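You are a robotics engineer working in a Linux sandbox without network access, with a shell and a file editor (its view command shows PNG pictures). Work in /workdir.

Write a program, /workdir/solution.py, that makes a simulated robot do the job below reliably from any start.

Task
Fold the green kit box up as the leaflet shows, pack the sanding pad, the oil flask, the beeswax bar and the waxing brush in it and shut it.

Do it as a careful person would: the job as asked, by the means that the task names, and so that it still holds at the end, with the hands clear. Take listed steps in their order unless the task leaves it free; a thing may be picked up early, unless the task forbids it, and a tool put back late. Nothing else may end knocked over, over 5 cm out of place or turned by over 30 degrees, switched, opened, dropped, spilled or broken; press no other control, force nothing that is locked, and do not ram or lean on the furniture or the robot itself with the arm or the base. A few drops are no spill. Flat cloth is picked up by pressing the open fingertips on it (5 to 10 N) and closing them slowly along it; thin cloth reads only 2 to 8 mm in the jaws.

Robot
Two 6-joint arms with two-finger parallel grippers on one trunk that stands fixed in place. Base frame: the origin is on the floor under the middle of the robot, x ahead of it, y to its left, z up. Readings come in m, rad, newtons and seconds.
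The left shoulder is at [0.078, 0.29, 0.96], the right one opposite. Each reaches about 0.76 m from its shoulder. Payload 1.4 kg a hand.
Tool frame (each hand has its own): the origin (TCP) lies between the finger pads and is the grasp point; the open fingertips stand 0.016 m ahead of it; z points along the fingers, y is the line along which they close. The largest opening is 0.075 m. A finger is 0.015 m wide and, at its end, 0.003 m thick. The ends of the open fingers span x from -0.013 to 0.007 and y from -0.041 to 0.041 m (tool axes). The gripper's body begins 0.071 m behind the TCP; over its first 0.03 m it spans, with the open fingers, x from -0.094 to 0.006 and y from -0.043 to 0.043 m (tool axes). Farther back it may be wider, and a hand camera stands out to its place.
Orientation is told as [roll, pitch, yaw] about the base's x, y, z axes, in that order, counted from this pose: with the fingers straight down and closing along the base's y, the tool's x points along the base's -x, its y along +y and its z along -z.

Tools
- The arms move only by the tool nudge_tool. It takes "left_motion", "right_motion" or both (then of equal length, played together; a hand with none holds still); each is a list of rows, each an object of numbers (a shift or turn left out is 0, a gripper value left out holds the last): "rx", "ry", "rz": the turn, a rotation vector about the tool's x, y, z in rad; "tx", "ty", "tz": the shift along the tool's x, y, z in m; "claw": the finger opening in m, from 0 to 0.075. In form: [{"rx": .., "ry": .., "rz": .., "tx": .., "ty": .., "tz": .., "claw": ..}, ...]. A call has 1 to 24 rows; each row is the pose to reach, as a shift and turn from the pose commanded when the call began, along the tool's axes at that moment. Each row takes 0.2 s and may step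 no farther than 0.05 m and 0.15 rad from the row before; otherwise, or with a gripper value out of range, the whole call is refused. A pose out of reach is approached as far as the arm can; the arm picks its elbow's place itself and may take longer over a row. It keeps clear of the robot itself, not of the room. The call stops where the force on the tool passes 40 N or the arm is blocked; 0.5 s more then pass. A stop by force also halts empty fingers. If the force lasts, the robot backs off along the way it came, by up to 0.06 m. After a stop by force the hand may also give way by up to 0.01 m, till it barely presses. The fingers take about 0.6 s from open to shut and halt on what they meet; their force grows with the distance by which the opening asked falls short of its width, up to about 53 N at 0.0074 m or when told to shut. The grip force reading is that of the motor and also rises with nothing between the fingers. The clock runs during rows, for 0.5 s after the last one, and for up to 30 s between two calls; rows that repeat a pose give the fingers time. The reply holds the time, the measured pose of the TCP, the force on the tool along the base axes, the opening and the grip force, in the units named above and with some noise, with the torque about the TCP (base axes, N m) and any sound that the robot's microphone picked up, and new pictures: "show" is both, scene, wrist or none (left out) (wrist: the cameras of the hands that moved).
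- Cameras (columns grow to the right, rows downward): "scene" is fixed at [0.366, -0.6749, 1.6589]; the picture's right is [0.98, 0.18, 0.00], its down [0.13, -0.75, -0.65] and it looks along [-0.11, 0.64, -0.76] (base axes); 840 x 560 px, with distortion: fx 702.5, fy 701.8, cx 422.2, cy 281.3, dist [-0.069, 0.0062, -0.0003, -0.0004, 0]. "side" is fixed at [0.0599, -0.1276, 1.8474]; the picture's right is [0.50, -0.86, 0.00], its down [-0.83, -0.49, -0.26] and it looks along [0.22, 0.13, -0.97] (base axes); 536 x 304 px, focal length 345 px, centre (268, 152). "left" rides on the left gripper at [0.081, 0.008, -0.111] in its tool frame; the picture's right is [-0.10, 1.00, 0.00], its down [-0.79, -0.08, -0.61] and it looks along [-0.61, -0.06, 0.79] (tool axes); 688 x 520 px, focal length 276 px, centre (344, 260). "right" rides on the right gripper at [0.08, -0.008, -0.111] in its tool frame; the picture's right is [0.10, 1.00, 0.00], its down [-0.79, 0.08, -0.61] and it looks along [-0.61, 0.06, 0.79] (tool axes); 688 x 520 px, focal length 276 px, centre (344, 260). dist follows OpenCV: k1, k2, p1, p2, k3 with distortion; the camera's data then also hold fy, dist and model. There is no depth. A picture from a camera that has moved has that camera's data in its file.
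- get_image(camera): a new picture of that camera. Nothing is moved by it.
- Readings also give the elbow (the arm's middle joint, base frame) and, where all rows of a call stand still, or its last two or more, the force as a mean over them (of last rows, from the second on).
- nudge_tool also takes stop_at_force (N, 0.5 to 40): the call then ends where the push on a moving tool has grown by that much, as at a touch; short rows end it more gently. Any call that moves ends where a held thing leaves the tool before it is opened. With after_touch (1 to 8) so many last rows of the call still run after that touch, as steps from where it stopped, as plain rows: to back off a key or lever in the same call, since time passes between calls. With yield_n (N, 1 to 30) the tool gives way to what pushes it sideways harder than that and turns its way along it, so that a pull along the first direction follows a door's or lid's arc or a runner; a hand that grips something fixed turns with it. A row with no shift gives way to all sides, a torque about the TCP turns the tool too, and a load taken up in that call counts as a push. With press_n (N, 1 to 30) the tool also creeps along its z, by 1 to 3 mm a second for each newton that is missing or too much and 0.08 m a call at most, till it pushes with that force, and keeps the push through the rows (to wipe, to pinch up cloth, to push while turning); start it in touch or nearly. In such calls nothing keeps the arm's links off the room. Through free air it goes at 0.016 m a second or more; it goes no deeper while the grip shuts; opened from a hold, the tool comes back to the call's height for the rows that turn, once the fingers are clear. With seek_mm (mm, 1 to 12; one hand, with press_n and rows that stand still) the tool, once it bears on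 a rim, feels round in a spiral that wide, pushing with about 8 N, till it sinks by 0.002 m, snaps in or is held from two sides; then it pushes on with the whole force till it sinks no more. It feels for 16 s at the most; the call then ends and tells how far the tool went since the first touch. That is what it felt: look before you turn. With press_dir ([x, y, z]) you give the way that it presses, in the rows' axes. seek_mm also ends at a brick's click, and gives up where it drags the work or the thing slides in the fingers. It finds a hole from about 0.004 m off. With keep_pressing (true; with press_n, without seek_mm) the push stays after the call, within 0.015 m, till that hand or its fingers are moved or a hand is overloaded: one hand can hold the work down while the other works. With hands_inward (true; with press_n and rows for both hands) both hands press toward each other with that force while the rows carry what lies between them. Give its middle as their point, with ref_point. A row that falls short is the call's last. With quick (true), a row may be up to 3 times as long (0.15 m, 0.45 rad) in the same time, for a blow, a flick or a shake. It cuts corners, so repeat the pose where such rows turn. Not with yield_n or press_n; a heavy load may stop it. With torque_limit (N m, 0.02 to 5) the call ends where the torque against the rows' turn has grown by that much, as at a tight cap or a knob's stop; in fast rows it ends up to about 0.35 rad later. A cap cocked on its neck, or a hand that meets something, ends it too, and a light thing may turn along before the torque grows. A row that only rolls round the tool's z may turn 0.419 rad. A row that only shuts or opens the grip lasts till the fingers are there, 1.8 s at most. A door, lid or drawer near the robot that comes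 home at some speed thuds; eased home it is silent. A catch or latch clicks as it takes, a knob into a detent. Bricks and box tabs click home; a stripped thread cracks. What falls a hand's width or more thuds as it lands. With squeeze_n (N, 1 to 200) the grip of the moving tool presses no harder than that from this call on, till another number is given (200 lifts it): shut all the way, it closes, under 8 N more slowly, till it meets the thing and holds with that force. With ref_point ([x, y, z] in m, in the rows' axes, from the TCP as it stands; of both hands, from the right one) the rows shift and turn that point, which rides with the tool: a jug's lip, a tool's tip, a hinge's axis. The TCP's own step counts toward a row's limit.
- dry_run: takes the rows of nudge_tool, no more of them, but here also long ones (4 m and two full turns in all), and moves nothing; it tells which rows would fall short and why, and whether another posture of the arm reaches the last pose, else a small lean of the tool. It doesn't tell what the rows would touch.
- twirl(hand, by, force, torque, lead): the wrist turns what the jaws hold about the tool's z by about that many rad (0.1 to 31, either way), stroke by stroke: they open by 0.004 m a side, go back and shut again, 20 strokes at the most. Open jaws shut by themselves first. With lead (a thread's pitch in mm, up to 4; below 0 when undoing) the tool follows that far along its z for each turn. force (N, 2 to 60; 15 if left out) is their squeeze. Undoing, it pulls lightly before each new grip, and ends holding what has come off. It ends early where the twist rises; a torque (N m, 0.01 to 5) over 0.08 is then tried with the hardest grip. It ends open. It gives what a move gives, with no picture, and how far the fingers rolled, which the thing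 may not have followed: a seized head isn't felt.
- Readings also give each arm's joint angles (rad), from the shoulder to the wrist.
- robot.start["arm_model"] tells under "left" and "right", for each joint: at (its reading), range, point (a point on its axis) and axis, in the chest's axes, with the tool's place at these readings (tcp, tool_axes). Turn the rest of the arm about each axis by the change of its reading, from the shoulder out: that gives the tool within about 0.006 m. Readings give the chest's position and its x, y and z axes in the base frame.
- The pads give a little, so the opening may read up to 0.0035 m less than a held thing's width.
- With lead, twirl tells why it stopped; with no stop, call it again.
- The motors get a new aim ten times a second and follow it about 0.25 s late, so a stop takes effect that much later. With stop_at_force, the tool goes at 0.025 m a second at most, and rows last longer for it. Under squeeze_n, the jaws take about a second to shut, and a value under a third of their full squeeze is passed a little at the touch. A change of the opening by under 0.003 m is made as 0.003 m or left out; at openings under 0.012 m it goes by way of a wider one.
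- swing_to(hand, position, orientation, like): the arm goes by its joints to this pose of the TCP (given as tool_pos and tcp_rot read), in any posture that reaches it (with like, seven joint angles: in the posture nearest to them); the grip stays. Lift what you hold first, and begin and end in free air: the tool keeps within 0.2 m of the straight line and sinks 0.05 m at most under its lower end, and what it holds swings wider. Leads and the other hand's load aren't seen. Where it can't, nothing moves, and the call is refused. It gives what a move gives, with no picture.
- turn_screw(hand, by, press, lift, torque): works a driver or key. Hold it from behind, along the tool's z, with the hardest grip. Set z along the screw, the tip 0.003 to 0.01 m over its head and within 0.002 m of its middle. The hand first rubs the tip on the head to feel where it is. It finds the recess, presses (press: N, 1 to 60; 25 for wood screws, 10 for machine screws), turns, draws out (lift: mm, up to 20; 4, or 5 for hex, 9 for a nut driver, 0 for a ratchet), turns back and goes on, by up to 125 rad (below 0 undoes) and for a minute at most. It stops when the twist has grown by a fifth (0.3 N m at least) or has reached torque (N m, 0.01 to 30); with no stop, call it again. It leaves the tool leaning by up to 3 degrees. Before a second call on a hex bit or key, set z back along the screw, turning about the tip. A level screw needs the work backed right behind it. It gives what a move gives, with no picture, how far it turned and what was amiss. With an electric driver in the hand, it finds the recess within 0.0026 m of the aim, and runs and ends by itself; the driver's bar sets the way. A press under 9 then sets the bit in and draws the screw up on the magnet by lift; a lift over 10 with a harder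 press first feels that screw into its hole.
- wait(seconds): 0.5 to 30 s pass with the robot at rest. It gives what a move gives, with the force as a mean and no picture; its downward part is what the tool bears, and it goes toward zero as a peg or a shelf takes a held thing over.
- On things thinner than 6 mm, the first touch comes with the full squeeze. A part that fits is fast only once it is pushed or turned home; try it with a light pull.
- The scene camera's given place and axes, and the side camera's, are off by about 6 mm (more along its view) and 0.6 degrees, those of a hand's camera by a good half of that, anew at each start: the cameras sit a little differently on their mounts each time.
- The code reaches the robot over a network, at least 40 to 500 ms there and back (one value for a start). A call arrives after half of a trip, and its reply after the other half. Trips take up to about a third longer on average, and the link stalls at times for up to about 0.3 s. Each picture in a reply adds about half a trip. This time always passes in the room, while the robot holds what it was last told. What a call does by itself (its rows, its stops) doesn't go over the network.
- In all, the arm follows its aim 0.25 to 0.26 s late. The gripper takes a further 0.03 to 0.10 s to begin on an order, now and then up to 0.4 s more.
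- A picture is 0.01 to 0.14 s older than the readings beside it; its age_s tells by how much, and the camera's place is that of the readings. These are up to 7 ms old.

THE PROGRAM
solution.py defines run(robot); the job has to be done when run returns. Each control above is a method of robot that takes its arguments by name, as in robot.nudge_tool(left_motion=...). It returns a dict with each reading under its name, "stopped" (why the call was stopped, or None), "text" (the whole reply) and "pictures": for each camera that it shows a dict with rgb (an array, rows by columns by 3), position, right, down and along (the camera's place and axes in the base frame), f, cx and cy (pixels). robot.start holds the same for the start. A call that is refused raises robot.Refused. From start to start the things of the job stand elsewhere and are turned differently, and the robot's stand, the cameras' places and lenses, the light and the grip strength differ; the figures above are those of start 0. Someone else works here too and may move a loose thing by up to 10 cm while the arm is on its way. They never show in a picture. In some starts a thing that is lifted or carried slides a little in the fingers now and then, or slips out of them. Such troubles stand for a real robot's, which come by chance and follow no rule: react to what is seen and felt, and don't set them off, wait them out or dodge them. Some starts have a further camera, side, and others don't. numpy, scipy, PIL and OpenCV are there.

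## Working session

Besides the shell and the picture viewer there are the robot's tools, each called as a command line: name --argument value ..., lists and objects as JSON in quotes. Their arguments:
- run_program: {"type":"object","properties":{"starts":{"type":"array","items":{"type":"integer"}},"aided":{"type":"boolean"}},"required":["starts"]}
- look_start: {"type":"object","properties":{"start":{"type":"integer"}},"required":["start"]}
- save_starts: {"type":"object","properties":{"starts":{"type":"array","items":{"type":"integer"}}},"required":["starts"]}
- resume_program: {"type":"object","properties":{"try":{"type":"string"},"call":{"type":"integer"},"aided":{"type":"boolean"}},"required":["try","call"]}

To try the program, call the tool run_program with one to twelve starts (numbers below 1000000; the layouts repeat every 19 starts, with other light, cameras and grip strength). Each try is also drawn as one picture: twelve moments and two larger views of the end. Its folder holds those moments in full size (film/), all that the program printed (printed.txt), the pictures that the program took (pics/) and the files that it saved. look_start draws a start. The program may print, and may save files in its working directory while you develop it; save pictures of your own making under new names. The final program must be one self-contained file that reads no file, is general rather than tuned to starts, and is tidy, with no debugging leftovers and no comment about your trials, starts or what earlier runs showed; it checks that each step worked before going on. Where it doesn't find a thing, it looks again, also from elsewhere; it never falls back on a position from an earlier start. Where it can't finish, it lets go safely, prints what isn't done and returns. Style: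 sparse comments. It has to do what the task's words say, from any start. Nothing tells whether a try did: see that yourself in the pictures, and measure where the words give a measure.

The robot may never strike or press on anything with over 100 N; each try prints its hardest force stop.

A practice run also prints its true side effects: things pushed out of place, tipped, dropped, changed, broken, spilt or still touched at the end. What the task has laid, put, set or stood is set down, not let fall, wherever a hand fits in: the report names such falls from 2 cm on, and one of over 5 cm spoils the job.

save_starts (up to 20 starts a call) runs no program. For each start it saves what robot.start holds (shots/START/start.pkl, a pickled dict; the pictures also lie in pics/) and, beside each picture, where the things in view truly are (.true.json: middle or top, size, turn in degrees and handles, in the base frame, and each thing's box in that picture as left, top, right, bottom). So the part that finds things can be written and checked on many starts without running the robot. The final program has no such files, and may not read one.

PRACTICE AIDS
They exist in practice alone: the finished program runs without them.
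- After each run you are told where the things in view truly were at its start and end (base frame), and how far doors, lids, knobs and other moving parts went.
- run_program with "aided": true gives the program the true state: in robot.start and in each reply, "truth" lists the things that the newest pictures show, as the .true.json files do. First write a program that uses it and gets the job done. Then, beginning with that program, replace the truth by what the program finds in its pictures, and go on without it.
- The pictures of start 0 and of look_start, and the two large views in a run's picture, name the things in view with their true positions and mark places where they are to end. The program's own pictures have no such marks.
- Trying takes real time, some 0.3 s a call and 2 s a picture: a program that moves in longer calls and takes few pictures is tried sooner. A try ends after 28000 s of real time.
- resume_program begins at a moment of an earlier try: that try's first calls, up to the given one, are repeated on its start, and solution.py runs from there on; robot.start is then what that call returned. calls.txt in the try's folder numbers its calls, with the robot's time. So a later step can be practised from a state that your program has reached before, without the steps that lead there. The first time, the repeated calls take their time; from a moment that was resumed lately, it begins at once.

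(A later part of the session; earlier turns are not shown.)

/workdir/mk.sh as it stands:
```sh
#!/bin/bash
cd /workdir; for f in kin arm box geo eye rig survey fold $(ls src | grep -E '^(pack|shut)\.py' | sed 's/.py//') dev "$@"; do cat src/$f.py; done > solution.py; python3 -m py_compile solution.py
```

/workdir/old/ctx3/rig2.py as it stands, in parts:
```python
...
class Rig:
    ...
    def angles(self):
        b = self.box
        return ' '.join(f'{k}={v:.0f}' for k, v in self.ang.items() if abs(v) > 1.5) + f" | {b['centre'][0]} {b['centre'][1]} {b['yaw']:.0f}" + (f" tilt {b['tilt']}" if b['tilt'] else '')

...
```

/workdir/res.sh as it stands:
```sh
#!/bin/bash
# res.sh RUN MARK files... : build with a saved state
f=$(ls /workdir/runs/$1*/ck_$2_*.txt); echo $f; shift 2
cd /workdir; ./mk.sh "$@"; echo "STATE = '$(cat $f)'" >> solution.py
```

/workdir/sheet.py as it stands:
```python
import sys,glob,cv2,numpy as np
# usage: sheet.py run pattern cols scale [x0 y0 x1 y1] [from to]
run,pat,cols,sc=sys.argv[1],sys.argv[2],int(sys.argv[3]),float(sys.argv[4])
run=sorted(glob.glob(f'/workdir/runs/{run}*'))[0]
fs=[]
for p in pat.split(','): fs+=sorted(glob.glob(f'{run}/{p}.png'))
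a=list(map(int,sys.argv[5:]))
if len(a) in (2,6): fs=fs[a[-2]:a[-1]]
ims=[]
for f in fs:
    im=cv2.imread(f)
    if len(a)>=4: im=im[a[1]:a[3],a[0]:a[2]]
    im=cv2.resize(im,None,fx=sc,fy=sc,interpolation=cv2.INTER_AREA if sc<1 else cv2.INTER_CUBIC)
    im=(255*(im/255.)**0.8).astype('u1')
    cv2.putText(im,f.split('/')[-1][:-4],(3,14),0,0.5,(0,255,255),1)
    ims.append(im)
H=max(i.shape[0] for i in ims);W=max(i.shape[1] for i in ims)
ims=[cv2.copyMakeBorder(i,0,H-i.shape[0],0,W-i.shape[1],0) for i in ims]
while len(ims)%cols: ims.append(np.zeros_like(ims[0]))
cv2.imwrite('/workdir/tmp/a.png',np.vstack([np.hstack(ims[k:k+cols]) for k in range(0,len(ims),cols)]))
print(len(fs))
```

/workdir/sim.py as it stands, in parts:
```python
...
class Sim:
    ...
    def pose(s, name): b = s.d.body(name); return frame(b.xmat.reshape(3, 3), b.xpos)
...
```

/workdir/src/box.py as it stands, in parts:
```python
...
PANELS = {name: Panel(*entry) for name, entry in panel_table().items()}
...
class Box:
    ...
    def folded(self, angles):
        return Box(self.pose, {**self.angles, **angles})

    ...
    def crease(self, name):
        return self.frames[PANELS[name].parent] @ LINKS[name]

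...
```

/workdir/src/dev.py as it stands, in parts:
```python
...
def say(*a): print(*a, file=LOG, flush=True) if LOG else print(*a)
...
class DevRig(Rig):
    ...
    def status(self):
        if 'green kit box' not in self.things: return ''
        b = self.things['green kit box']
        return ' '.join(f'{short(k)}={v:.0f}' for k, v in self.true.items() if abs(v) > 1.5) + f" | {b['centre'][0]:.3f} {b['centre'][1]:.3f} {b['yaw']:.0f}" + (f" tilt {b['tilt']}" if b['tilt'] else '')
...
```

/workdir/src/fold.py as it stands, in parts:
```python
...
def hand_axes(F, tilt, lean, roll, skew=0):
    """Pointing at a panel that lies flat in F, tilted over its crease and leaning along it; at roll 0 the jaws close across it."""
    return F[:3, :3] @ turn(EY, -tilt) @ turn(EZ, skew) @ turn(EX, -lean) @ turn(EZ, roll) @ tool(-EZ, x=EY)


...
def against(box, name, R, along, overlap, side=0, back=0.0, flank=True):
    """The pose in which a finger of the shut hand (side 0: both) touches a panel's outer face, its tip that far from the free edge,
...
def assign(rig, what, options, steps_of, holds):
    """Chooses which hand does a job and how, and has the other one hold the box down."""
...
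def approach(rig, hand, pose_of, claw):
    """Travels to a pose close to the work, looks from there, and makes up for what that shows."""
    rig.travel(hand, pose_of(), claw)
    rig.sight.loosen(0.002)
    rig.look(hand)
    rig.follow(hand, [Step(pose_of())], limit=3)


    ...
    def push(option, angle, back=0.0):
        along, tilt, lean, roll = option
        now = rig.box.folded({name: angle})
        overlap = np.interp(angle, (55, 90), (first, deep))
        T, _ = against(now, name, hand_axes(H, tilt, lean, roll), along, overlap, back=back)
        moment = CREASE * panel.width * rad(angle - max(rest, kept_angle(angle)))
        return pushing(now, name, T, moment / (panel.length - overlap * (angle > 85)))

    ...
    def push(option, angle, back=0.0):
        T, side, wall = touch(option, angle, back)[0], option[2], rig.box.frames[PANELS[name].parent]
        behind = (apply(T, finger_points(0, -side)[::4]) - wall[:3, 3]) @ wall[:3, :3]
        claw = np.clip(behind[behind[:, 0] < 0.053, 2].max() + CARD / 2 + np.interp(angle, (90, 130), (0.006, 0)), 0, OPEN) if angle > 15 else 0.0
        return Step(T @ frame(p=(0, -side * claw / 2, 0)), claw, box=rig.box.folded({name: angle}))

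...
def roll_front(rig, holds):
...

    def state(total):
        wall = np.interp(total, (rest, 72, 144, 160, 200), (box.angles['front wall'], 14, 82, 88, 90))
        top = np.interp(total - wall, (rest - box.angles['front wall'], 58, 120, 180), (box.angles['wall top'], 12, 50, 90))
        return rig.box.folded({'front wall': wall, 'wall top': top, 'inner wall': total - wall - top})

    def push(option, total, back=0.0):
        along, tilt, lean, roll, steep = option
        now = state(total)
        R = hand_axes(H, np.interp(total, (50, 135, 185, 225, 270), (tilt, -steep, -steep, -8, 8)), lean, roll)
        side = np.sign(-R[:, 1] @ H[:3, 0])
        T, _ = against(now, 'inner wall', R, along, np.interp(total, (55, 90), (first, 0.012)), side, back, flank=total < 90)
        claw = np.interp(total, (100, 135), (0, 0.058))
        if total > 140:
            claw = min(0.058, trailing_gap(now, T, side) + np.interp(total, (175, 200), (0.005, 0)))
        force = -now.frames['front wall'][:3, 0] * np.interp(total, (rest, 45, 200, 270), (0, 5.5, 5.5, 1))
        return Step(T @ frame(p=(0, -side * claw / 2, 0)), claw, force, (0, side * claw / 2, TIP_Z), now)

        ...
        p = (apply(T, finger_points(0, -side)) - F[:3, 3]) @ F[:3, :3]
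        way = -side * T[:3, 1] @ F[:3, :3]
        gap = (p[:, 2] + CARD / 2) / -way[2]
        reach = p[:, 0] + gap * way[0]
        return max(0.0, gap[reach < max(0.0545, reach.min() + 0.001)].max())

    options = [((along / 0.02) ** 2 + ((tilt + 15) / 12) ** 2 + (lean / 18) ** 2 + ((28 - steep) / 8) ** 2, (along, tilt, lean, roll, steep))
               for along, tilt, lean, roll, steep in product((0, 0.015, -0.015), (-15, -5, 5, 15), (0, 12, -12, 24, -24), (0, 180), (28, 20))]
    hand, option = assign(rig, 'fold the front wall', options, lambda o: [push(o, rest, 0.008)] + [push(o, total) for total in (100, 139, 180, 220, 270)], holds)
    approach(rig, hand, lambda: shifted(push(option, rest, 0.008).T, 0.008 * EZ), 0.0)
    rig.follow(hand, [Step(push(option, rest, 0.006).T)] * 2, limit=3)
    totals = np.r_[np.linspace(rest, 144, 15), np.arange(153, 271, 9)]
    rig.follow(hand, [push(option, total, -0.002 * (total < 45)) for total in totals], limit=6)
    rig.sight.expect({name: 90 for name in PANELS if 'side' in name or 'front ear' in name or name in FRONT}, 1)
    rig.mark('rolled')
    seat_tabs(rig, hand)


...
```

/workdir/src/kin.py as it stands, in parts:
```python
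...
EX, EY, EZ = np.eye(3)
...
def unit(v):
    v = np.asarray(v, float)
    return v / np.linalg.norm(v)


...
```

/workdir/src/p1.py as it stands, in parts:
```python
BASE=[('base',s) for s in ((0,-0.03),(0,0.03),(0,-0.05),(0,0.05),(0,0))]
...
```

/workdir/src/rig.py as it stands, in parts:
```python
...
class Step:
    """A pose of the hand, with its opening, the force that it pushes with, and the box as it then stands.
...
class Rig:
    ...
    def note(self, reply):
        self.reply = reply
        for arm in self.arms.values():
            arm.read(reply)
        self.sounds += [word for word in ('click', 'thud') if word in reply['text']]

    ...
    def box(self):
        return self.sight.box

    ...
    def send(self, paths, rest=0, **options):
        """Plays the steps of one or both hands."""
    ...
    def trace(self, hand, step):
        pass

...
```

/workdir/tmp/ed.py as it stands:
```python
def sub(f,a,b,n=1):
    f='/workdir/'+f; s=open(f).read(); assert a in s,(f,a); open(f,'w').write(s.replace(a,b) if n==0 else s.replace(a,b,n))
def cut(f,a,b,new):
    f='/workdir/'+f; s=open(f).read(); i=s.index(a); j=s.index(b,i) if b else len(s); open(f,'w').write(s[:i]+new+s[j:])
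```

View /workdir/tmp/a.png

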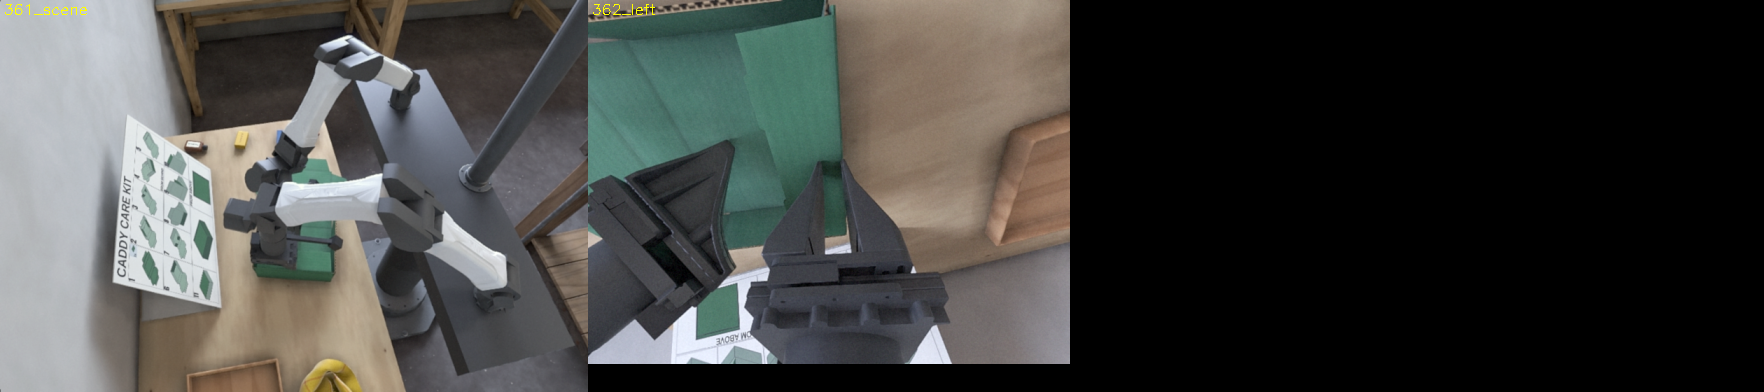

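```bash
cd /workdir; cut -c1-125 runs/024_start15/log.txt | head -26
```

```text
   holder right tip err [-10.8  -6.3  -4.1] load [  1.2   2.  -23.1] F [-0.3 -2.4 23.7]
l fold the front wall ((0, -15, 0, 0, 28), None) cost -2.7 reach 0.1 {'box': -4}
  287 look left 0.99 [-0.4 -0.3 -1.3] iw=15 ls=77 lfe=82 rs=76 rfe=87 rbe=-8 | 0.441 0.067 166  TRUE iw=15 ls=78 lfe=82 rs=76
   288 l  err [-8.2  3.2 -6.5] load [ 1.3 -0.8  2.4] w 0/-1 g 41 iw=15 ls=78 lfe=82 rs=76 rfe=87 rbe=-8 | 0.442 0.067 166
   289 l  err [-3.2  3.3 -0.7] load [ 1.5 -0.9  2. ] w 0/-1 g 41 iw=15 ls=78 lfe=82 rs=76 rfe=87 rbe=-8 | 0.442 0.067 166
   290 l  err [-1.2 -0.6 -1.2] load [ 1.3 -0.5  3. ] w 0/-1 g 41 iw=15 ls=78 lfe=82 rs=76 rfe=87 rbe=-8 | 0.442 0.067 166
   291 l  err [ 0.  4. -3.] load [ 0.8 -1.1  3.6] w 0/0 g 42 iw=15 ls=78 lfe=82 rs=76 rfe=87 rbe=-8 | 0.442 0.067 166
   292 l fw:2 wt:1 iw:20 err [0.  1.3 0.9] load [ 1.3 -2.9  2.9] w 0/0 g 41 fw=3 wt=3 iw=21 ls=78 lfe=82 rs=76 rfe=87 rbe=-8 
   293 l fw:5 wt:3 iw:25 err [-0.8 -1.   1.1] load [ 1.4 -4.4  3.1] w 0/0 g 41 fw=4 wt=7 iw=28 ls=78 lfe=82 rs=76 rfe=87 rbe=
   294 l fw:7 wt:5 iw:30 err [-0.7 -4.8  1.3] load [ 1.5 -5.3  3.5] w 0/0 g 41 fw=4 wt=11 iw=36 ls=78 lfe=82 rs=76 rfe=87 rbe
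   295 l fw:9 wt:7 iw:35 err [-0.1 -6.   0.6] load [ 1.9 -4.9  2.9] w 0/0 g 41 fw=9 wt=12 iw=38 ls=78 lfe=82 rs=76 rfe=87 rbe
   296 l fw:11 wt:10 iw:40 err [ 0.2 -3.7 -1.5] load [ 1.8 -4.3  3.4] w 0/0 g 40 fw=11 wt=13 iw=40 ls=78 lfe=82 rs=76 rfe=87 
   297 l fw:14 wt:12 iw:45 err [-0.2 -3.5 -0.9] load [ 2.  -3.7  3.2] w 0/0 g 41 fw=14 wt=14 iw=46 ls=78 lfe=82 rs=76 rfe=87 
   298 l fw:21 wt:12 iw:46 err [-0.3 -0.3 -5.7] load [ 2.1 -3.3  4.6] w 0/0 g 41 fw=16 wt=14 iw=51 ls=78 lfe=82 rs=76 rfe=87 
   299 l fw:30 wt:13 iw:46 err [ 0.2 -0.5 -3.4] load [ 2.  -2.7  5.3] w 0/0 g 41 fw=28 wt=13 iw=50 ls=78 lfe=82 rs=76 rfe=87 
   300 l fw:38 wt:13 iw:47 err [-0.1  3.5 -5.2] load [ 1.7 -2.9  4.9] w 0/0 g 41 fw=34 wt=13 iw=50 ls=78 lfe=82 rs=76 rfe=87 
   301 l fw:47 wt:13 iw:47 err [-0.2  1.6 -3.9] load [ 1.8 -2.4  2.7] w 12/12 g 0 fw=46 wt=12 iw=50 ls=78 lfe=82 rs=76 rfe=87
   302 l fw:56 wt:14 iw:47 err [ 0.1  2.2 -3. ] load [ 1.8 -1.9  2.1] w 27/27 g 0 fw=56 wt=12 iw=49 ls=78 lfe=82 rs=76 rfe=87
   303 l fw:65 wt:14 iw:47 err [-0.2  1.  -3.3] load [ 0.6 -0.9  1.6] w 42/42 g 0 fw=65 wt=12 iw=50 ls=78 lfe=83 rs=76 rfe=87
   304 l fw:73 wt:14 iw:47 err [ 0.   1.5 -1.3] load [ 0.5 -0.2  0.7] w 58/58 g 0 fw=76 wt=10 iw=47 ls=77 lfe=86 rs=76 rfe=87
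   305 l fw:82 wt:14 iw:48 err [-0.5  2.7 -3.8] load [ 0.9 -0.   0.5] w 45/45 g 0 fw=86 wt=10 iw=47 ls=76 lfe=88 rs=76 rfe=88
   306 l fw:85 wt:18 iw:50 err [-0.6  2.1 -1.3] load [0.4 0.2 1. ] w 49/49 g 0 fw=91 wt=10 iw=47 ls=76 lfe=94 rs=76 rfe=94 rb
   307 l fw:88 wt:22 iw:52 err [-0.9  4.4  1.1] load [ 0.6 -0.4 -0.1] w 52/52 g 1 fw=92 wt=12 iw=51 ls=76 lfe=99 rs=76 rfe=99
   308 l fw:89 wt:27 iw:55 err [-0.7  1.5 -1.4] load [ 0.6 -0.4 -0.3] w 55/54 g 0 fw=94 wt=14 iw=62 ls=76 lfe=108 rs=76 rfe=1
   309 l fw:89 wt:32 iw:59 err [-0.6  2.4  3.7] load [ 1.1 -1.2 -2.1] w 55/55 g 0 fw=95 wt=14 iw=64 ls=76 lfe=109 rs=76 rfe=1
   310 l fw:89 wt:37 iw:62 err [-0.6  2.6  8.8] load [ 1.4 -2.6 -6.7] w 52/53 g 0 fw=95 wt=14 iw=66 ls=76 lfe=109 rs=76 rfe=1
```

```bash
cd /workdir; cat > tmp/e.py <<'EOF'
from ed import *
cut('src/fold.py','''    def state(total):''','''    def push(option, total''','''    # how far the three creases are bent in all, and of that the front wall and the wall top
    path = np.array([(rest, box.angles['front wall'], box.angles['wall top']), (86, 16, 14), (100, 38, 10), (136, 74, 10), (180, 79, 12), (215, 84, 16), (245, 88, 33), (266, 90, 53)])

    def state(total):
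        wall, top = (np.interp(total, path[:, 0], path[:, i]) for i in (1, 2))
        return rig.box.folded({'front wall': wall, 'wall top': top, 'inner wall': total - wall - top})

''')
sub('src/fold.py','''        force = -now.frames['front wall'][:3, 0] * np.interp(total, (rest, 45, 200, 270), (0, 5.5, 5.5, 1))
''','''        wall = now.frames['front wall']
        force = -wall[:3, 0] * np.interp(total, (rest, 45, 86, 100, 136, 155, 200, 270), (0, 5, 4.5, 3, 3, 5.5, 6, 2)) + wall[:3, 2] * np.interp(total, (86, 100, 136, 155), (0, 1.5, 1.5, 0))
''')
sub('src/fold.py','totals = np.r_[np.linspace(rest, 144, 15), np.arange(153, 271, 9)]','totals = np.r_[np.linspace(rest, 86, 9), 90, 95, np.arange(100, 136, 9), np.arange(136, 267, 10)]')
sub('src/fold.py','(100, 139, 180, 220, 270)','(100, 139, 180, 220, 266)')
sub('src/fold.py','for total in totals], limit=6)','for total in totals], limit=5)')
EOF
cd tmp; python3 e.py; cd ..; ./res.sh 022_start15 peeled p1 p2
```

```text
/workdir/runs/022_start15/ck_peeled_285.txt
```

resume_program --try "022_start15" --call 285 --aided true

```text
start 15: the program ran to its end; ended at 517 s after 38 calls; force stops 0; side effects: care box is still touched; care box inner is still touched; picture: runs/025_start15/film.png
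truly, at the start (base frame, m): green kit box middle [0.437, 0.067, 0.741], turned 166.0 degrees; sanding pad middle [0.413, -0.312, 0.749], turned 79.0 degrees; green kit box inside top [0.437, 0.066, 0.743], turned 166.0 degrees; oil flask middle [0.683, -0.333, 0.749], turned 162.0 degrees; beeswax bar middle [0.541, -0.334, 0.749], turned 72.0 degrees; waxing brush middle [0.314, -0.339, 0.749], turned -85.0 degrees; green kit box right back ear middle [0.298, -0.001, 0.741], turned to 0.0 degrees (shut 90.0, open 0.0); green kit box right lid wing middle [0.285, -0.1, 0.741], turned to 0.0 degrees (shut 90.0, open 0.0); green kit box right side middle [0.322, 0.096, 0.741], turned to 0.0 degrees (shut 90.0, open 0.0); green kit box lid flap middle [0.368, -0.211, 0.741], turned to 0.0 degrees (shut 90.0, open 0.0); green kit box back wall middle [0.413, -0.031, 0.741], turned to -0.0 degrees (shut 90.0, open 0.0); green kit box lid middle [0.39, -0.123, 0.741], turned to -0.0 degrees (shut 90.0, open 0.0); green kit box right front ear middle [0.347, 0.193, 0.741], turned to -0.0 degrees (shut 90.0, open 0.0); green kit box left lid wing middle [0.493, -0.152, 0.741], turned to 0.0 degrees (shut 90.0, open 0.0); green kit box left back ear middle [0.527, -0.058, 0.741], turned to 0.0 degrees (shut 90.0, open 0.0); green kit box front wall middle [0.461, 0.165, 0.741], turned to -0.0 degrees (shut 90.0, open 0.0)
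truly, at the end (base frame, m): green kit box middle [0.442, 0.067, 0.741], turned 165.0 degrees; sanding pad middle [0.413, -0.312, 0.749], turned 79.0 degrees; green kit box inside top [0.441, 0.065, 0.743], turned 165.0 degrees; oil flask middle [0.683, -0.333, 0.749], turned 162.0 degrees; beeswax bar middle [0.541, -0.334, 0.749], turned 72.0 degrees; waxing brush middle [0.314, -0.339, 0.749], turned -85.0 degrees; green kit box wall top middle [0.46, 0.138, 0.798], turned to 6.1 degrees (shut 90.0, open 0.0); green kit box inner wall middle [0.454, 0.112, 0.802], turned to 81.4 degrees (shut 90.0, open 0.0); green kit box front wall middle [0.46, 0.138, 0.768], turned to 90.4 degrees (shut 90.0, open 0.0); green kit box back wall middle [0.417, -0.031, 0.742], turned to 0.3 degrees (shut 90.0, open 0.0); green kit box left front ear middle [0.524, 0.118, 0.773], turned to 90.5 degrees (shut 90.0, open 0.0); green kit box right front ear middle [0.395, 0.152, 0.772], turned to 90.4 degrees (shut 90.0, open 0.0); green kit box right side middle [0.35, 0.091, 0.768], turned to 81.7 degrees (shut 90.0, open 0.0); green kit box left side middle [0.535, 0.043, 0.768], turned to 80.3 degrees (shut 90.0, open 0.0); green kit box left back ear middle [0.51, -0.054, 0.768], turned to -0.0 degrees (shut 90.0, open 0.0); green kit box right back ear middle [0.32, -0.005, 0.767], turned to -8.4 degrees (shut 90.0, open 0.0)
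truly, parts that move: green kit box right back ear turns from 90 (shut) to 0 (open) degrees: 0 at the start, -8.5 to 0 on the way, -8.4 at the end; green kit box right lid wing turns from 90 (shut) to 0 (open) degrees: 0 at the start, 0 to 0 on the way, 0 at the end; green kit box right side turns from 90 (shut) to 0 (open) degrees: 0 at the start, 0 to 84 on the way, 81.7 at the end; green kit box lid flap turns from 90 (shut) to 0 (open) degrees: 0 at the start, 0 to 0 on the way, 0 at the end; green kit box back wall turns from 90 (shut) to 0 (open) degrees: -0 at the start, -0 to 0.3 on the way, 0.3 at the end; green kit box lid turns from 90 (shut) to 0 (open) degrees: -0 at the start, -0 to -0 on the way, -0 at the end; green kit box right front ear turns from 90 (shut) to 0 (open) degrees: -0 at the start, -0 to 106.8 on the way, 90.4 at the end; green kit box left lid wing turns from 90 (shut) to 0 (open) degrees: 0 at the start, 0 to 0 on the way, 0 at the end
TROUBLE gave up
```

```bash
cd /workdir; sed 's/ rbe=.*//' runs/025_start15/log.txt | cut -c1-250 | tail -n +7; python3 sheet.py 025 'pics/*' 3 0.7 2 11
```

```text
   291 l  err [-2.1  3.4 -1.9] load [ 1.6 -1.4  3.2] w 0/0 g 43 iw=16 ls=78 lfe=82 rs=76 rfe=86
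   292 l iw:20 err [-2.4  0.8  0.9] load [ 2.2 -3.   2.8] w 0/0 g 43 fw=2 wt=4 iw=22 ls=78 lfe=82 rs=76 rfe=86
   293 l fw:4 wt:3 iw:25 err [-2.  -1.3  1.4] load [ 2.6 -4.3  2.8] w 0/0 g 43 fw=4 wt=7 iw=28 ls=78 lfe=82 rs=76 rfe=86
   294 l fw:6 wt:5 iw:30 err [-1.8 -4.1  1.5] load [ 3.1 -5.1  2.8] w 0/0 g 43 fw=5 wt=10 iw=34 ls=78 lfe=82 rs=76 rfe=86
   295 l fw:8 wt:7 iw:36 err [-1.4 -4.8 -0.5] load [ 3.4 -4.9  2.3] w 0/0 g 44 fw=7 wt=12 iw=37 ls=78 lfe=82 rs=76 rfe=86
   296 l fw:10 wt:8 iw:41 err [-1.4 -3.2 -0.6] load [ 3.7 -4.4  2.7] w 0/0 g 44 fw=12 wt=12 iw=38 ls=78 lfe=82 rs=76 rfe=86
   297 l fw:12 wt:10 iw:46 err [-1.2 -1.1 -1.6] load [ 4.1 -4.2  3. ] w 0/0 g 44 fw=13 wt=13 iw=41 ls=78 lfe=82 rs=76 rfe=86
   298 l fw:14 wt:12 iw:51 err [-1.4 -1.9 -1.9] load [ 4.2 -3.6  3.7] w 0/0 g 44 fw=14 wt=14 iw=51 ls=78 lfe=82 rs=76 rfe=86
   299 l fw:16 wt:14 iw:56 err [-2.   1.6 -2.1] load [ 3.6 -3.7  4. ] w 0/0 g 44 fw=16 wt=14 iw=52 ls=78 lfe=82 rs=76 rfe=86
   300 l fw:22 wt:13 iw:55 err [-1.2  1.5 -3.6] load [ 3.5 -3.4  4.9] w 0/0 g 43 fw=21 wt=14 iw=53 ls=78 lfe=82 rs=76 rfe=86
   301 l fw:30 wt:11 iw:53 err [-1.2  0.2 -2.7] load [ 3.3 -2.9  4.6] w 0/0 g 44 fw=29 wt=13 iw=53 ls=78 lfe=82 rs=76 rfe=86
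   302 l fw:38 wt:10 iw:52 err [ 0.3 -1.9  0.1] load [ 2.6 -2.2  4.9] w 0/0 g 44 fw=40 wt=11 iw=50 ls=78 lfe=82 rs=76 rfe=86
   303 l fw:47 wt:10 iw:52 err [ 0.9 -1.8  2.2] load [ 2.8 -2.   2.8] w 15/15 g 0 fw=53 wt=9 iw=45 ls=78 lfe=82 rs=76 rfe=86
   304 l fw:56 wt:10 iw:52 err [ 1.1 -1.6  0.5] load [ 2.1 -1.3  2.3] w 30/30 g 0 fw=59 wt=10 iw=49 ls=78 lfe=82 rs=76 rfe=86
   305 l fw:65 wt:10 iw:52 err [ 0.9 -0.6  0.4] load [ 1.5 -0.8  1.4] w 45/45 g 0 fw=67 wt=10 iw=49 ls=77 lfe=83 rs=76 rfe=86
   306 l fw:74 wt:10 iw:52 err [ 0.5 -3.  -0.7] load [1.2 0.3 2.2] w 58/58 g 0 fw=76 wt=11 iw=50 ls=77 lfe=86 rs=76 rfe=86
   307 l fw:75 wt:10 iw:60 err [ 0.6  1.5 -1.9] load [ 0.8  0.3 -0.1] w 46/46 g 1 fw=77 wt=12 iw=57 ls=76 lfe=86 rs=76 rfe=86
   308 l fw:76 wt:11 iw:69 err [ 0.4  2.  -3. ] load [ 0.8  0.6 -1. ] w 49/48 g 1 fw=78 wt=12 iw=67 ls=76 lfe=86 rs=76 rfe=86
   309 l fw:77 wt:11 iw:77 err [ 0.8  1.4 -3. ] load [ 1.1  0.5 -0.9] w 49/49 g 1 fw=79 wt=12 iw=77 ls=76 lfe=86 rs=76 rfe=86
   310 l fw:79 wt:12 iw:86 err [ 0.5 -1.5  1.3] load [ 1.   0.8 -1.9] w 49/49 g 2 fw=84 wt=12 iw=77 ls=76 lfe=91 rs=76 rfe=93
   311 l fw:80 wt:13 iw:93 err [ 0.3 -5.2  5.5] load [ 1.3  1.3 -3.3] w 46/47 g 1 fw=87 wt=11 iw=78 ls=77 lfe=96 rs=76 rfe=99
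   312 l fw:81 wt:14 iw:101 err [ 0.2 -7.6  8.5] load [ 1.1  2.  -5.4] w 44/42 g 7 fw=92 wt=8 iw=82 ls=78 lfe=102 rs=78 rfe=105
   313 l fw:83 wt:15 iw:108 err [ 0.2 -5.9 13.6] load [ 1.   2.2 -8.4] w 40/38 g 5 fw=93 wt=6 iw=84 ls=79 lfe=104 rs=79 rfe=107
   314 l fw:84 wt:17 iw:115 err [ 0.5 -5.7 18.6] load [  1.9   2.4 -13.8] w 36/35 g 11 fw=93 wt=5 iw=86 ls=79 lfe=104 rs=79 rfe=106
   315 l fw:85 wt:22 iw:118 err [ 0.4 -4.4 23. ] load [  2.1   2.3 -17.9] w 34/31 g 19 fw=93 wt=3 iw=90 ls=79 lfe=103 rs=80 rfe=106
   316 l fw:87 wt:28 iw:121 err [ 0.6 -3.9 27.9] load [  2.2   1.3 -18.4] w 29/27 g 11 fw=93 wt=7 iw=88 ls=80 lfe=104 rs=81 rfe=107
   317 l fw:88 wt:34 iw:124 err [ 0.5 -5.7 31. ] load [  2.5   1.4 -20.1] w 28/23 g 27 fw=92 wt=5 iw=92 ls=81 lfe=104 rs=82 rfe=106
   318 l fw:89 wt:43 iw:123 err [ 0.4 -7.9 33.3] load [  2.3   2.3 -19.4] w 27/19 g 53 fw=92 wt=2 iw=99 ls=82 lfe=102 rs=82 rfe=105
   319 l fw:90 wt:53 iw:123 err [  0.6 -10.3  35.2] load [  2.4   3.3 -18.6] w 26/16 g 49 fw=92 wt=4 iw=99 ls=83 lfe=102 rs=83 rfe=104
MARK rolled 319 t 512.7 fw=92 wt=4 iw=99 ls=83 lfe=102 rs=83 rfe=104
heel z 0.0595 tip 0.01459415984653678 reach (np.float64(68.6105893962547), array([-0.4,  1.4,  0.6,  1.6,  0. , -0.2])) 4.281957954636708 {'table': 27, 'leaflet': 81, 'stand': 281, 'box': -10, 'arm': 29}
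  SWING left None
SETBACK the left hand did not go where it was told
=> fw=90 wt=6 iw=82 ls=80 lfe=91 rs=82 rfe=90
TROUBLE gave up
END 323 516.3 fw=90 wt=6 iw=82 ls=80 lfe=91 rs=82 rfe=90
2
```

View /workdir/tmp/a.png

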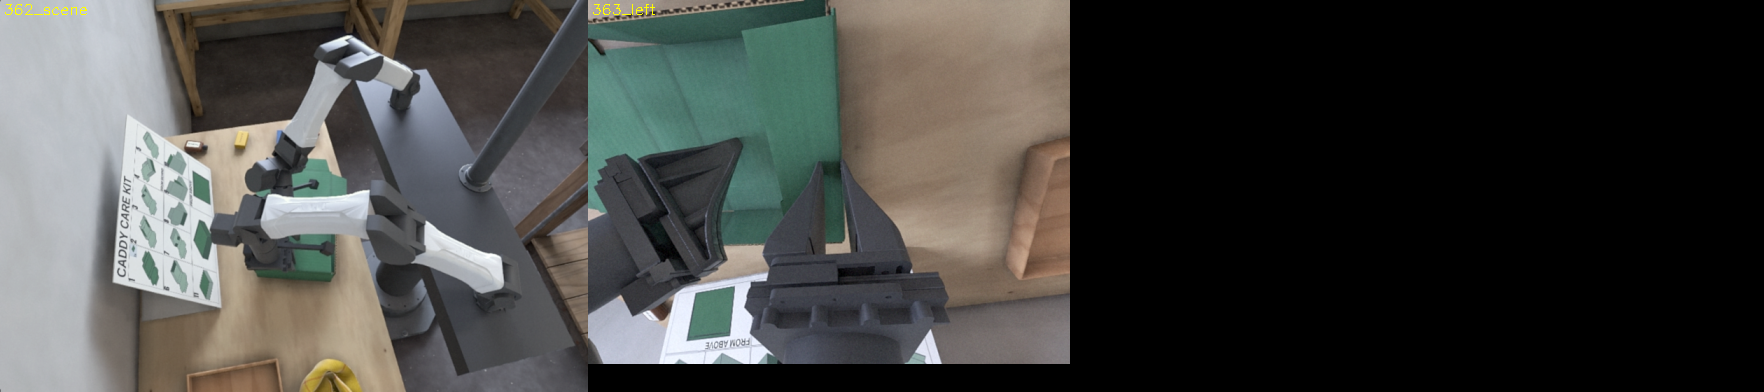

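```bash
cd /workdir; grep -n "=>\|MARK\|fold the\|lift the" runs/022_start15/log.txt | cut -c1-140 | head -30; cat > src/p2.py <<'EOF'
def crush(rig,name):
    panel=PANELS[name]; H=rig.box.crease(name); rest=rig.box.angles[name]
    def push(option,angle,back=0.0,force=0.0):
        along,tilt,lean,roll=option; now=rig.box.folded({name:angle})
        T,_=against(now,name,hand_axes(H,tilt,lean,roll),along,0.011,back=back,flank=False)
        n=now.frames[name][:3,2]
        return Step(T,0.0,force*unit(n-0.5*EZ*(angle>110)),box=now)
    options=[((pose[0]/30)**2+(pose[1]/30)**2+(pose[2]%90!=0)*0.3,(0,*pose)) for pose in product((-25,-15,-5,5,15),(0,15,-15,30,-30),range(0,360,45))]
    hand,option=assign(rig,'crush',options,lambda o:[push(o,rest,0.008),push(o,110),push(o,150,0,20)],BASE)
    approach(rig,hand,lambda:push(option,rest,0.008).T,0.0)
    for force,top,wait in ((6,135,0),(6,135,20),(12,142,0),(16,147,0),(20,152,0),(25,156,0)):
        rig.send({hand:[push(option,a,0,np.interp(a,(rest,135),(0,4.5))) for a in np.arange(rest,135,8)]+[push(option,top,0,f) for f in np.linspace(4.5,force,4)]},rest=2)
        if wait: rig.note(rig.robot.wait(seconds=wait))
        rig.trace(hand,push(option,top))
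        rig.send({hand:[push(option,top,0,f) for f in np.linspace(force,4,4)]+[push(option,a,0,np.interp(a,(rest,135),(0,3))) for a in np.arange(135,rest-8,-8)]+[push(option,rest,0.008)]})
        say('  kept',force,rig.status())
def play(g):
    crush(g,'left side')
EOF
./res.sh 022_start15 sides p1 p2
```

```text
13:MARK cal 26 t 56.1  | 0.437 0.067 166
15:r lift the left side ((-0.03, -38, 180, 0, 50), ('base', (0, 0.03), 132, 38, 225)) cost 3.8 reach 0.0 {}
24:=> ls=2 | 0.437 0.067 166
26:r lift the left side ((-0.03, -38, 180, 0, 50), ('base', (0, 0.03), 132, 38, 225)) cost 3.8 reach 0.0 {}
36:=> ls=6 | 0.435 0.066 165
38:r lift the left side ((-0.055, -28, 180, 0, 50), ('base', (0, 0.03), 132, 38, 225)) cost 3.1 reach 0.6 {}
48:=> ls=10 | 0.436 0.067 165
50:r lift the left side ((-0.055, -28, 180, 0, 50), ('base', (0, 0.03), 132, 38, 225)) cost 3.1 reach 0.6 {}
61:=> ls=26 | 0.438 0.066 165
63:r fold the left side ((-0.05, 5, -42, 90), ('base', (0, -0.03), 145, 38, 180)) cost 3.7 reach 0.1 {}
85:=> ls=11 | 0.439 0.066 165
87:r fold the left side ((-0.05, 5, -42, 90), None) cost 0.8 reach 0.3 {}
111:=> ls=78 | 0.439 0.065 165
113:l lift the right side ((0, -15, 0, 0, 43), ('base', (0, -0.03), -98, 46, 135)) cost 0.9 reach 0.0 {'arm': -2}
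122:=> ls=77 rs=14 | 0.441 0.065 165
124:l lift the right side ((0, -15, 0, 0, 43), None) cost -2.2 reach 0.0 {'arm': -2}
133:=> ls=77 rs=25 | 0.442 0.066 165
135:l fold the right side ((0, -15, 0, 180), None) cost -2.5 reach 0.0 {'stand': -3}
157:=> ls=77 rs=80 rfe=-9 rbe=-9 | 0.442 0.066 165
158:MARK sides 212 t 368.1 ls=77 rs=80 rfe=-9 rbe=-9 | 0.442 0.066 165
160:l fold the right front ear (((-10, 0), 12, -1), None) cost -2.5 reach 0.0 {}
177:=> ls=77 rs=79 rfe=71 rbe=-8 | 0.442 0.066 166
179:l fold the right front ear (((-10, 0), 12, -1), None) cost -2.5 reach 0.0 {}
190:=> ls=77 rs=76 rfe=87 rbe=-8 | 0.442 0.066 166
192:l fold the left front ear (((30, 16), 12, 1), None) cost 7.7 reach 4.5 {}
208:=> ls=78 lfe=85 rs=76 rfe=87 rbe=-8 | 0.442 0.066 166
209:MARK frontears 266 t 442.8 ls=78 lfe=85 rs=76 rfe=87 rbe=-8 | 0.442 0.066 166
211:l lift the inner wall ((0.012, 15, 0, 0, 50), None) cost -2.4 reach 0.0 {'arm': -2}
220:=> iw=15 ls=78 lfe=82 rs=76 rfe=87 rbe=-8 | 0.442 0.067 166
221:MARK peeled 285 t 468.5 iw=15 ls=78 lfe=82 rs=76 rfe=87 rbe=-8 | 0.442 0.067 166
/workdir/runs/022_start15/ck_sides_212.txt
```

resume_program --try "022_start15" --call 212 --aided true

```text
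start 15: the program ran to its end; ended at 432 s after 14 calls; force stops 0; side effects: care box is still touched; care box left side is still touched; picture: runs/026_start15/film.png
truly, at the start (base frame, m): green kit box middle [0.437, 0.067, 0.741], turned 166.0 degrees; sanding pad middle [0.413, -0.312, 0.749], turned 79.0 degrees; green kit box inside top [0.437, 0.066, 0.743], turned 166.0 degrees; oil flask middle [0.683, -0.333, 0.749], turned 162.0 degrees; beeswax bar middle [0.541, -0.334, 0.749], turned 72.0 degrees; waxing brush middle [0.314, -0.339, 0.749], turned -85.0 degrees; green kit box right back ear middle [0.298, -0.001, 0.741], turned to 0.0 degrees (shut 90.0, open 0.0); green kit box right lid wing middle [0.285, -0.1, 0.741], turned to 0.0 degrees (shut 90.0, open 0.0); green kit box right side middle [0.322, 0.096, 0.741], turned to 0.0 degrees (shut 90.0, open 0.0); green kit box lid flap middle [0.368, -0.211, 0.741], turned to 0.0 degrees (shut 90.0, open 0.0); green kit box back wall middle [0.413, -0.031, 0.741], turned to -0.0 degrees (shut 90.0, open 0.0); green kit box lid middle [0.39, -0.123, 0.741], turned to -0.0 degrees (shut 90.0, open 0.0); green kit box right front ear middle [0.347, 0.193, 0.741], turned to -0.0 degrees (shut 90.0, open 0.0); green kit box left lid wing middle [0.493, -0.152, 0.741], turned to 0.0 degrees (shut 90.0, open 0.0); green kit box left back ear middle [0.527, -0.058, 0.741], turned to 0.0 degrees (shut 90.0, open 0.0); green kit box front wall middle [0.461, 0.165, 0.741], turned to -0.0 degrees (shut 90.0, open 0.0)
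truly, at the end (base frame, m): green kit box middle [0.442, 0.067, 0.741], turned 165.0 degrees; sanding pad middle [0.413, -0.312, 0.749], turned 79.0 degrees; green kit box inside top [0.442, 0.066, 0.743], turned 165.0 degrees; oil flask middle [0.683, -0.333, 0.749], turned 162.0 degrees; beeswax bar middle [0.541, -0.334, 0.749], turned 72.0 degrees; waxing brush middle [0.314, -0.339, 0.749], turned -85.0 degrees; green kit box left side middle [0.516, 0.047, 0.764], turned to 124.3 degrees (shut 90.0, open 0.0); green kit box back wall middle [0.416, -0.03, 0.742], turned to 0.0 degrees (shut 90.0, open 0.0); green kit box right side middle [0.347, 0.093, 0.767], turned to 73.7 degrees (shut 90.0, open 0.0); green kit box left front ear middle [0.542, 0.144, 0.763], turned to 0.4 degrees (shut 90.0, open 0.0); green kit box right back ear middle [0.317, -0.002, 0.766], turned to -8.5 degrees (shut 90.0, open 0.0); green kit box left back ear middle [0.49, -0.049, 0.763], turned to 0.2 degrees (shut 90.0, open 0.0); green kit box front wall middle [0.468, 0.165, 0.742], turned to 0.1 degrees (shut 90.0, open 0.0); green kit box wall top middle [0.476, 0.193, 0.742], turned to -0.1 degrees (shut 90.0, open 0.0); green kit box right front ear middle [0.368, 0.19, 0.766], turned to -8.5 degrees (shut 90.0, open 0.0); green kit box lid middle [0.391, -0.122, 0.742], turned to -0.0 degrees (shut 90.0, open 0.0)
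truly, parts that move: green kit box right back ear turns from 90 (shut) to 0 (open) degrees: 0 at the start, -21.5 to 0.1 on the way, -8.5 at the end; green kit box right lid wing turns from 90 (shut) to 0 (open) degrees: 0 at the start, 0 to 0 on the way, 0 at the end; green kit box right side turns from 90 (shut) to 0 (open) degrees: 0 at the start, 0 to 144.7 on the way, 73.7 at the end; green kit box lid flap turns from 90 (shut) to 0 (open) degrees: 0 at the start, 0 to 0 on the way, 0 at the end; green kit box back wall turns from 90 (shut) to 0 (open) degrees: -0 at the start, -0 to 0.3 on the way, 0 at the end; green kit box lid turns from 90 (shut) to 0 (open) degrees: -0 at the start, -0.3 to -0 on the way, -0 at the end; green kit box right front ear turns from 90 (shut) to 0 (open) degrees: -0 at the start, -21.5 to 0.1 on the way, -8.5 at the end; green kit box left lid wing turns from 90 (shut) to 0 (open) degrees: 0 at the start, 0 to 0 on the way, 0 at the end
TROUBLE stopped in row 14 (left hand): the arm was blocked; the commanded pose is now the measured one
```

```bash
cd /workdir; cut -c1-200 runs/026_start15/log.txt
```

```text
   holder right tip err [-15.3  -2.3  -4.6] load [  2.7   0.4 -21.8] F [-1.6 -2.9 27. ]
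l crush ((0, 15, 15, 180), ('base', (0, -0.03), -158, 28, 270)) cost 2.8 reach 0.1 {}
  219 look left 1.00 [ 0.5 -2.1  0.1] ls=77 rs=80 rfe=-9 rbe=-9 | 0.442 0.066 165  TRUE ls=78 rs=75 rfe=-9 rbe=-8 | 0.442 0.067 165
   220 l  err [-3.2 -2.4 -8.1] load [-0.8  0.6  3.5] w 0/-1 g 44 ls=78 rs=75 rfe=-8 rbe=-8 | 0.442 0.067 165
   221 l ls:135 err [ 1.9  3.6 -8.7] load [-5.9  1.6  1.5] w 0/0 g 44 ls=137 lfe=-4 lbe=-4 rs=75 rfe=-8 rbe=-8 | 0.442 0.067 165
  kept 6 ls=81 rs=75 rfe=-8 rbe=-8 | 0.443 0.067 165
   224 l ls:135 err [  2.6   6.1 -10. ] load [-6.7  1.5  2.3] w 0/0 g 44 ls=138 lfe=-6 lbe=-6 rs=74 rfe=-8 rbe=-8 | 0.442 0.067 165
  kept 6 ls=82 rs=74 rfe=-8 rbe=-8 | 0.442 0.067 165
  STOPPED stopped in row 14 (left hand): the arm was blocked; the commanded pose is now the measured one
  STOP call 226 left rows 14 q [-19.   51.5  83.9  27.7  13.1 -95.9] last [-19.7  55.6  87.6  41.   10.8 -93.9]
TROUBLE stopped in row 14 (left hand): the arm was blocked; the commanded pose is now the measured one
END 226 432.3 ls=124 rs=74 rfe=-8 rbe=-8 | 0.442 0.067 165
```

```bash
cd /workdir; sed -i 's/return Step(T,0.0,force\*unit(n-0.5\*EZ\*(angle>110)),box=now)/return Step(T,0.0,min(force,5)*n-max(0,force-5)*(EZ+0.15*H[:3,0]),box=now)/; s/((6,135,0),(6,135,20),(12,142,0),(16,147,0),(20,152,0),(25,156,0))/((6,135,0),(10,140,0),(14,144,0),(18,148,0),(22,152,0),(27,156,0),(27,156,15))/' src/p2.py; ./res.sh 022_start15 sides p1 p2
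```

```text
/workdir/runs/022_start15/ck_sides_212.txt
```

resume_program --try "022_start15" --call 212 --aided true

```text
start 15: the program ran to its end; ended at 411 s after 13 calls; force stops 0; side effects: care box is still touched; care box left side is still touched; picture: runs/027_start15/film.png
truly, at the start (base frame, m): green kit box middle [0.437, 0.067, 0.741], turned 166.0 degrees; sanding pad middle [0.413, -0.312, 0.749], turned 79.0 degrees; green kit box inside top [0.437, 0.066, 0.743], turned 166.0 degrees; oil flask middle [0.683, -0.333, 0.749], turned 162.0 degrees; beeswax bar middle [0.541, -0.334, 0.749], turned 72.0 degrees; waxing brush middle [0.314, -0.339, 0.749], turned -85.0 degrees; green kit box right back ear middle [0.298, -0.001, 0.741], turned to 0.0 degrees (shut 90.0, open 0.0); green kit box right lid wing middle [0.285, -0.1, 0.741], turned to 0.0 degrees (shut 90.0, open 0.0); green kit box right side middle [0.322, 0.096, 0.741], turned to 0.0 degrees (shut 90.0, open 0.0); green kit box lid flap middle [0.368, -0.211, 0.741], turned to 0.0 degrees (shut 90.0, open 0.0); green kit box back wall middle [0.413, -0.031, 0.741], turned to -0.0 degrees (shut 90.0, open 0.0); green kit box lid middle [0.39, -0.123, 0.741], turned to -0.0 degrees (shut 90.0, open 0.0); green kit box right front ear middle [0.347, 0.193, 0.741], turned to -0.0 degrees (shut 90.0, open 0.0); green kit box left lid wing middle [0.493, -0.152, 0.741], turned to 0.0 degrees (shut 90.0, open 0.0); green kit box left back ear middle [0.527, -0.058, 0.741], turned to 0.0 degrees (shut 90.0, open 0.0); green kit box front wall middle [0.461, 0.165, 0.741], turned to -0.0 degrees (shut 90.0, open 0.0)
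truly, at the end (base frame, m): green kit box middle [0.441, 0.067, 0.741], turned 165.0 degrees; sanding pad middle [0.413, -0.312, 0.749], turned 79.0 degrees; green kit box inside top [0.441, 0.065, 0.743], turned 165.0 degrees; oil flask middle [0.683, -0.333, 0.749], turned 162.0 degrees; beeswax bar middle [0.541, -0.334, 0.749], turned 72.0 degrees; waxing brush middle [0.314, -0.339, 0.749], turned -85.0 degrees; green kit box left side middle [0.515, 0.047, 0.764], turned to 124.4 degrees (shut 90.0, open 0.0); green kit box back wall middle [0.415, -0.03, 0.741], turned to 0.0 degrees (shut 90.0, open 0.0); green kit box right side middle [0.346, 0.092, 0.767], turned to 74.2 degrees (shut 90.0, open 0.0); green kit box left front ear middle [0.541, 0.144, 0.764], turned to -0.5 degrees (shut 90.0, open 0.0); green kit box right back ear middle [0.316, -0.003, 0.766], turned to -8.5 degrees (shut 90.0, open 0.0); green kit box left back ear middle [0.49, -0.049, 0.764], turned to -0.5 degrees (shut 90.0, open 0.0); green kit box front wall middle [0.467, 0.164, 0.742], turned to 0.1 degrees (shut 90.0, open 0.0); green kit box wall top middle [0.475, 0.193, 0.742], turned to -0.1 degrees (shut 90.0, open 0.0); green kit box right front ear middle [0.368, 0.19, 0.766], turned to -8.5 degrees (shut 90.0, open 0.0); green kit box lid middle [0.391, -0.123, 0.742], turned to -0.0 degrees (shut 90.0, open 0.0)
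truly, parts that move: green kit box right back ear turns from 90 (shut) to 0 (open) degrees: 0 at the start, -8.6 to 0 on the way, -8.5 at the end; green kit box right lid wing turns from 90 (shut) to 0 (open) degrees: 0 at the start, 0 to 0 on the way, 0 at the end; green kit box right side turns from 90 (shut) to 0 (open) degrees: 0 at the start, 0 to 80.4 on the way, 74.2 at the end; green kit box lid flap turns from 90 (shut) to 0 (open) degrees: 0 at the start, 0 to 0 on the way, 0 at the end; green kit box back wall turns from 90 (shut) to 0 (open) degrees: -0 at the start, -0 to 0.3 on the way, 0 at the end; green kit box lid turns from 90 (shut) to 0 (open) degrees: -0 at the start, -0.3 to -0 on the way, -0 at the end; green kit box right front ear turns from 90 (shut) to 0 (open) degrees: -0 at the start, -8.6 to -0 on the way, -8.5 at the end; green kit box left lid wing turns from 90 (shut) to 0 (open) degrees: 0 at the start, 0 to 0 on the way, 0 at the end
TROUBLE stopped in row 14 (left hand): the arm was blocked; the commanded pose is now the measured one
```

```bash
cd /workdir; cut -c1-200 runs/027_start15/log.txt
```

```text
   holder right tip err [-15.2  -1.9  -4.5] load [  2.8   0.4 -21.9] F [-1.9 -3.9 27.6]
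l crush ((0, 15, 15, 180), ('base', (0, -0.03), -158, 28, 270)) cost 1.3 reach 0.1 {}
  219 look left 1.00 [ 0.6 -2.5 -0.5] ls=77 rs=80 rfe=-9 rbe=-9 | 0.442 0.066 165  TRUE ls=78 rs=75 rfe=-9 rbe=-8 | 0.442 0.066 165
   220 l  err [-3.6 -2.3 -7.3] load [-0.7  0.6  3.1] w 0/-1 g 44 ls=78 rs=75 rfe=-9 rbe=-8 | 0.442 0.067 165
   221 l ls:135 err [ 1.1  3.4 -8.9] load [-6.7  1.8  2.2] w 0/0 g 44 ls=137 lfe=-5 lbe=-5 rs=75 rfe=-8 rbe=-8 | 0.442 0.067 165
  kept 6 ls=80 rs=75 rfe=-8 rbe=-8 | 0.442 0.067 165
   223 l ls:140 err [ 3.   5.6 -9.1] load [-7.4  1.5 -1.6] w 0/0 g 44 ls=140 lfe=-10 lbe=-10 rs=75 rfe=-8 rbe=-8 | 0.442 0.067 165
  kept 10 ls=82 rs=75 rfe=-8 rbe=-8 | 0.442 0.067 165
  STOPPED stopped in row 14 (left hand): the arm was blocked; the commanded pose is now the measured one
  STOP call 225 left rows 14 q [-19.   51.4  84.2  27.5  13.2 -96.2] last [-19.6  56.4  87.9  40.4   9.7 -94. ]
TROUBLE stopped in row 14 (left hand): the arm was blocked; the commanded pose is now the measured one
END 225 411.1 ls=124 rs=74 rfe=-8 rbe=-8 | 0.442 0.067 165
```

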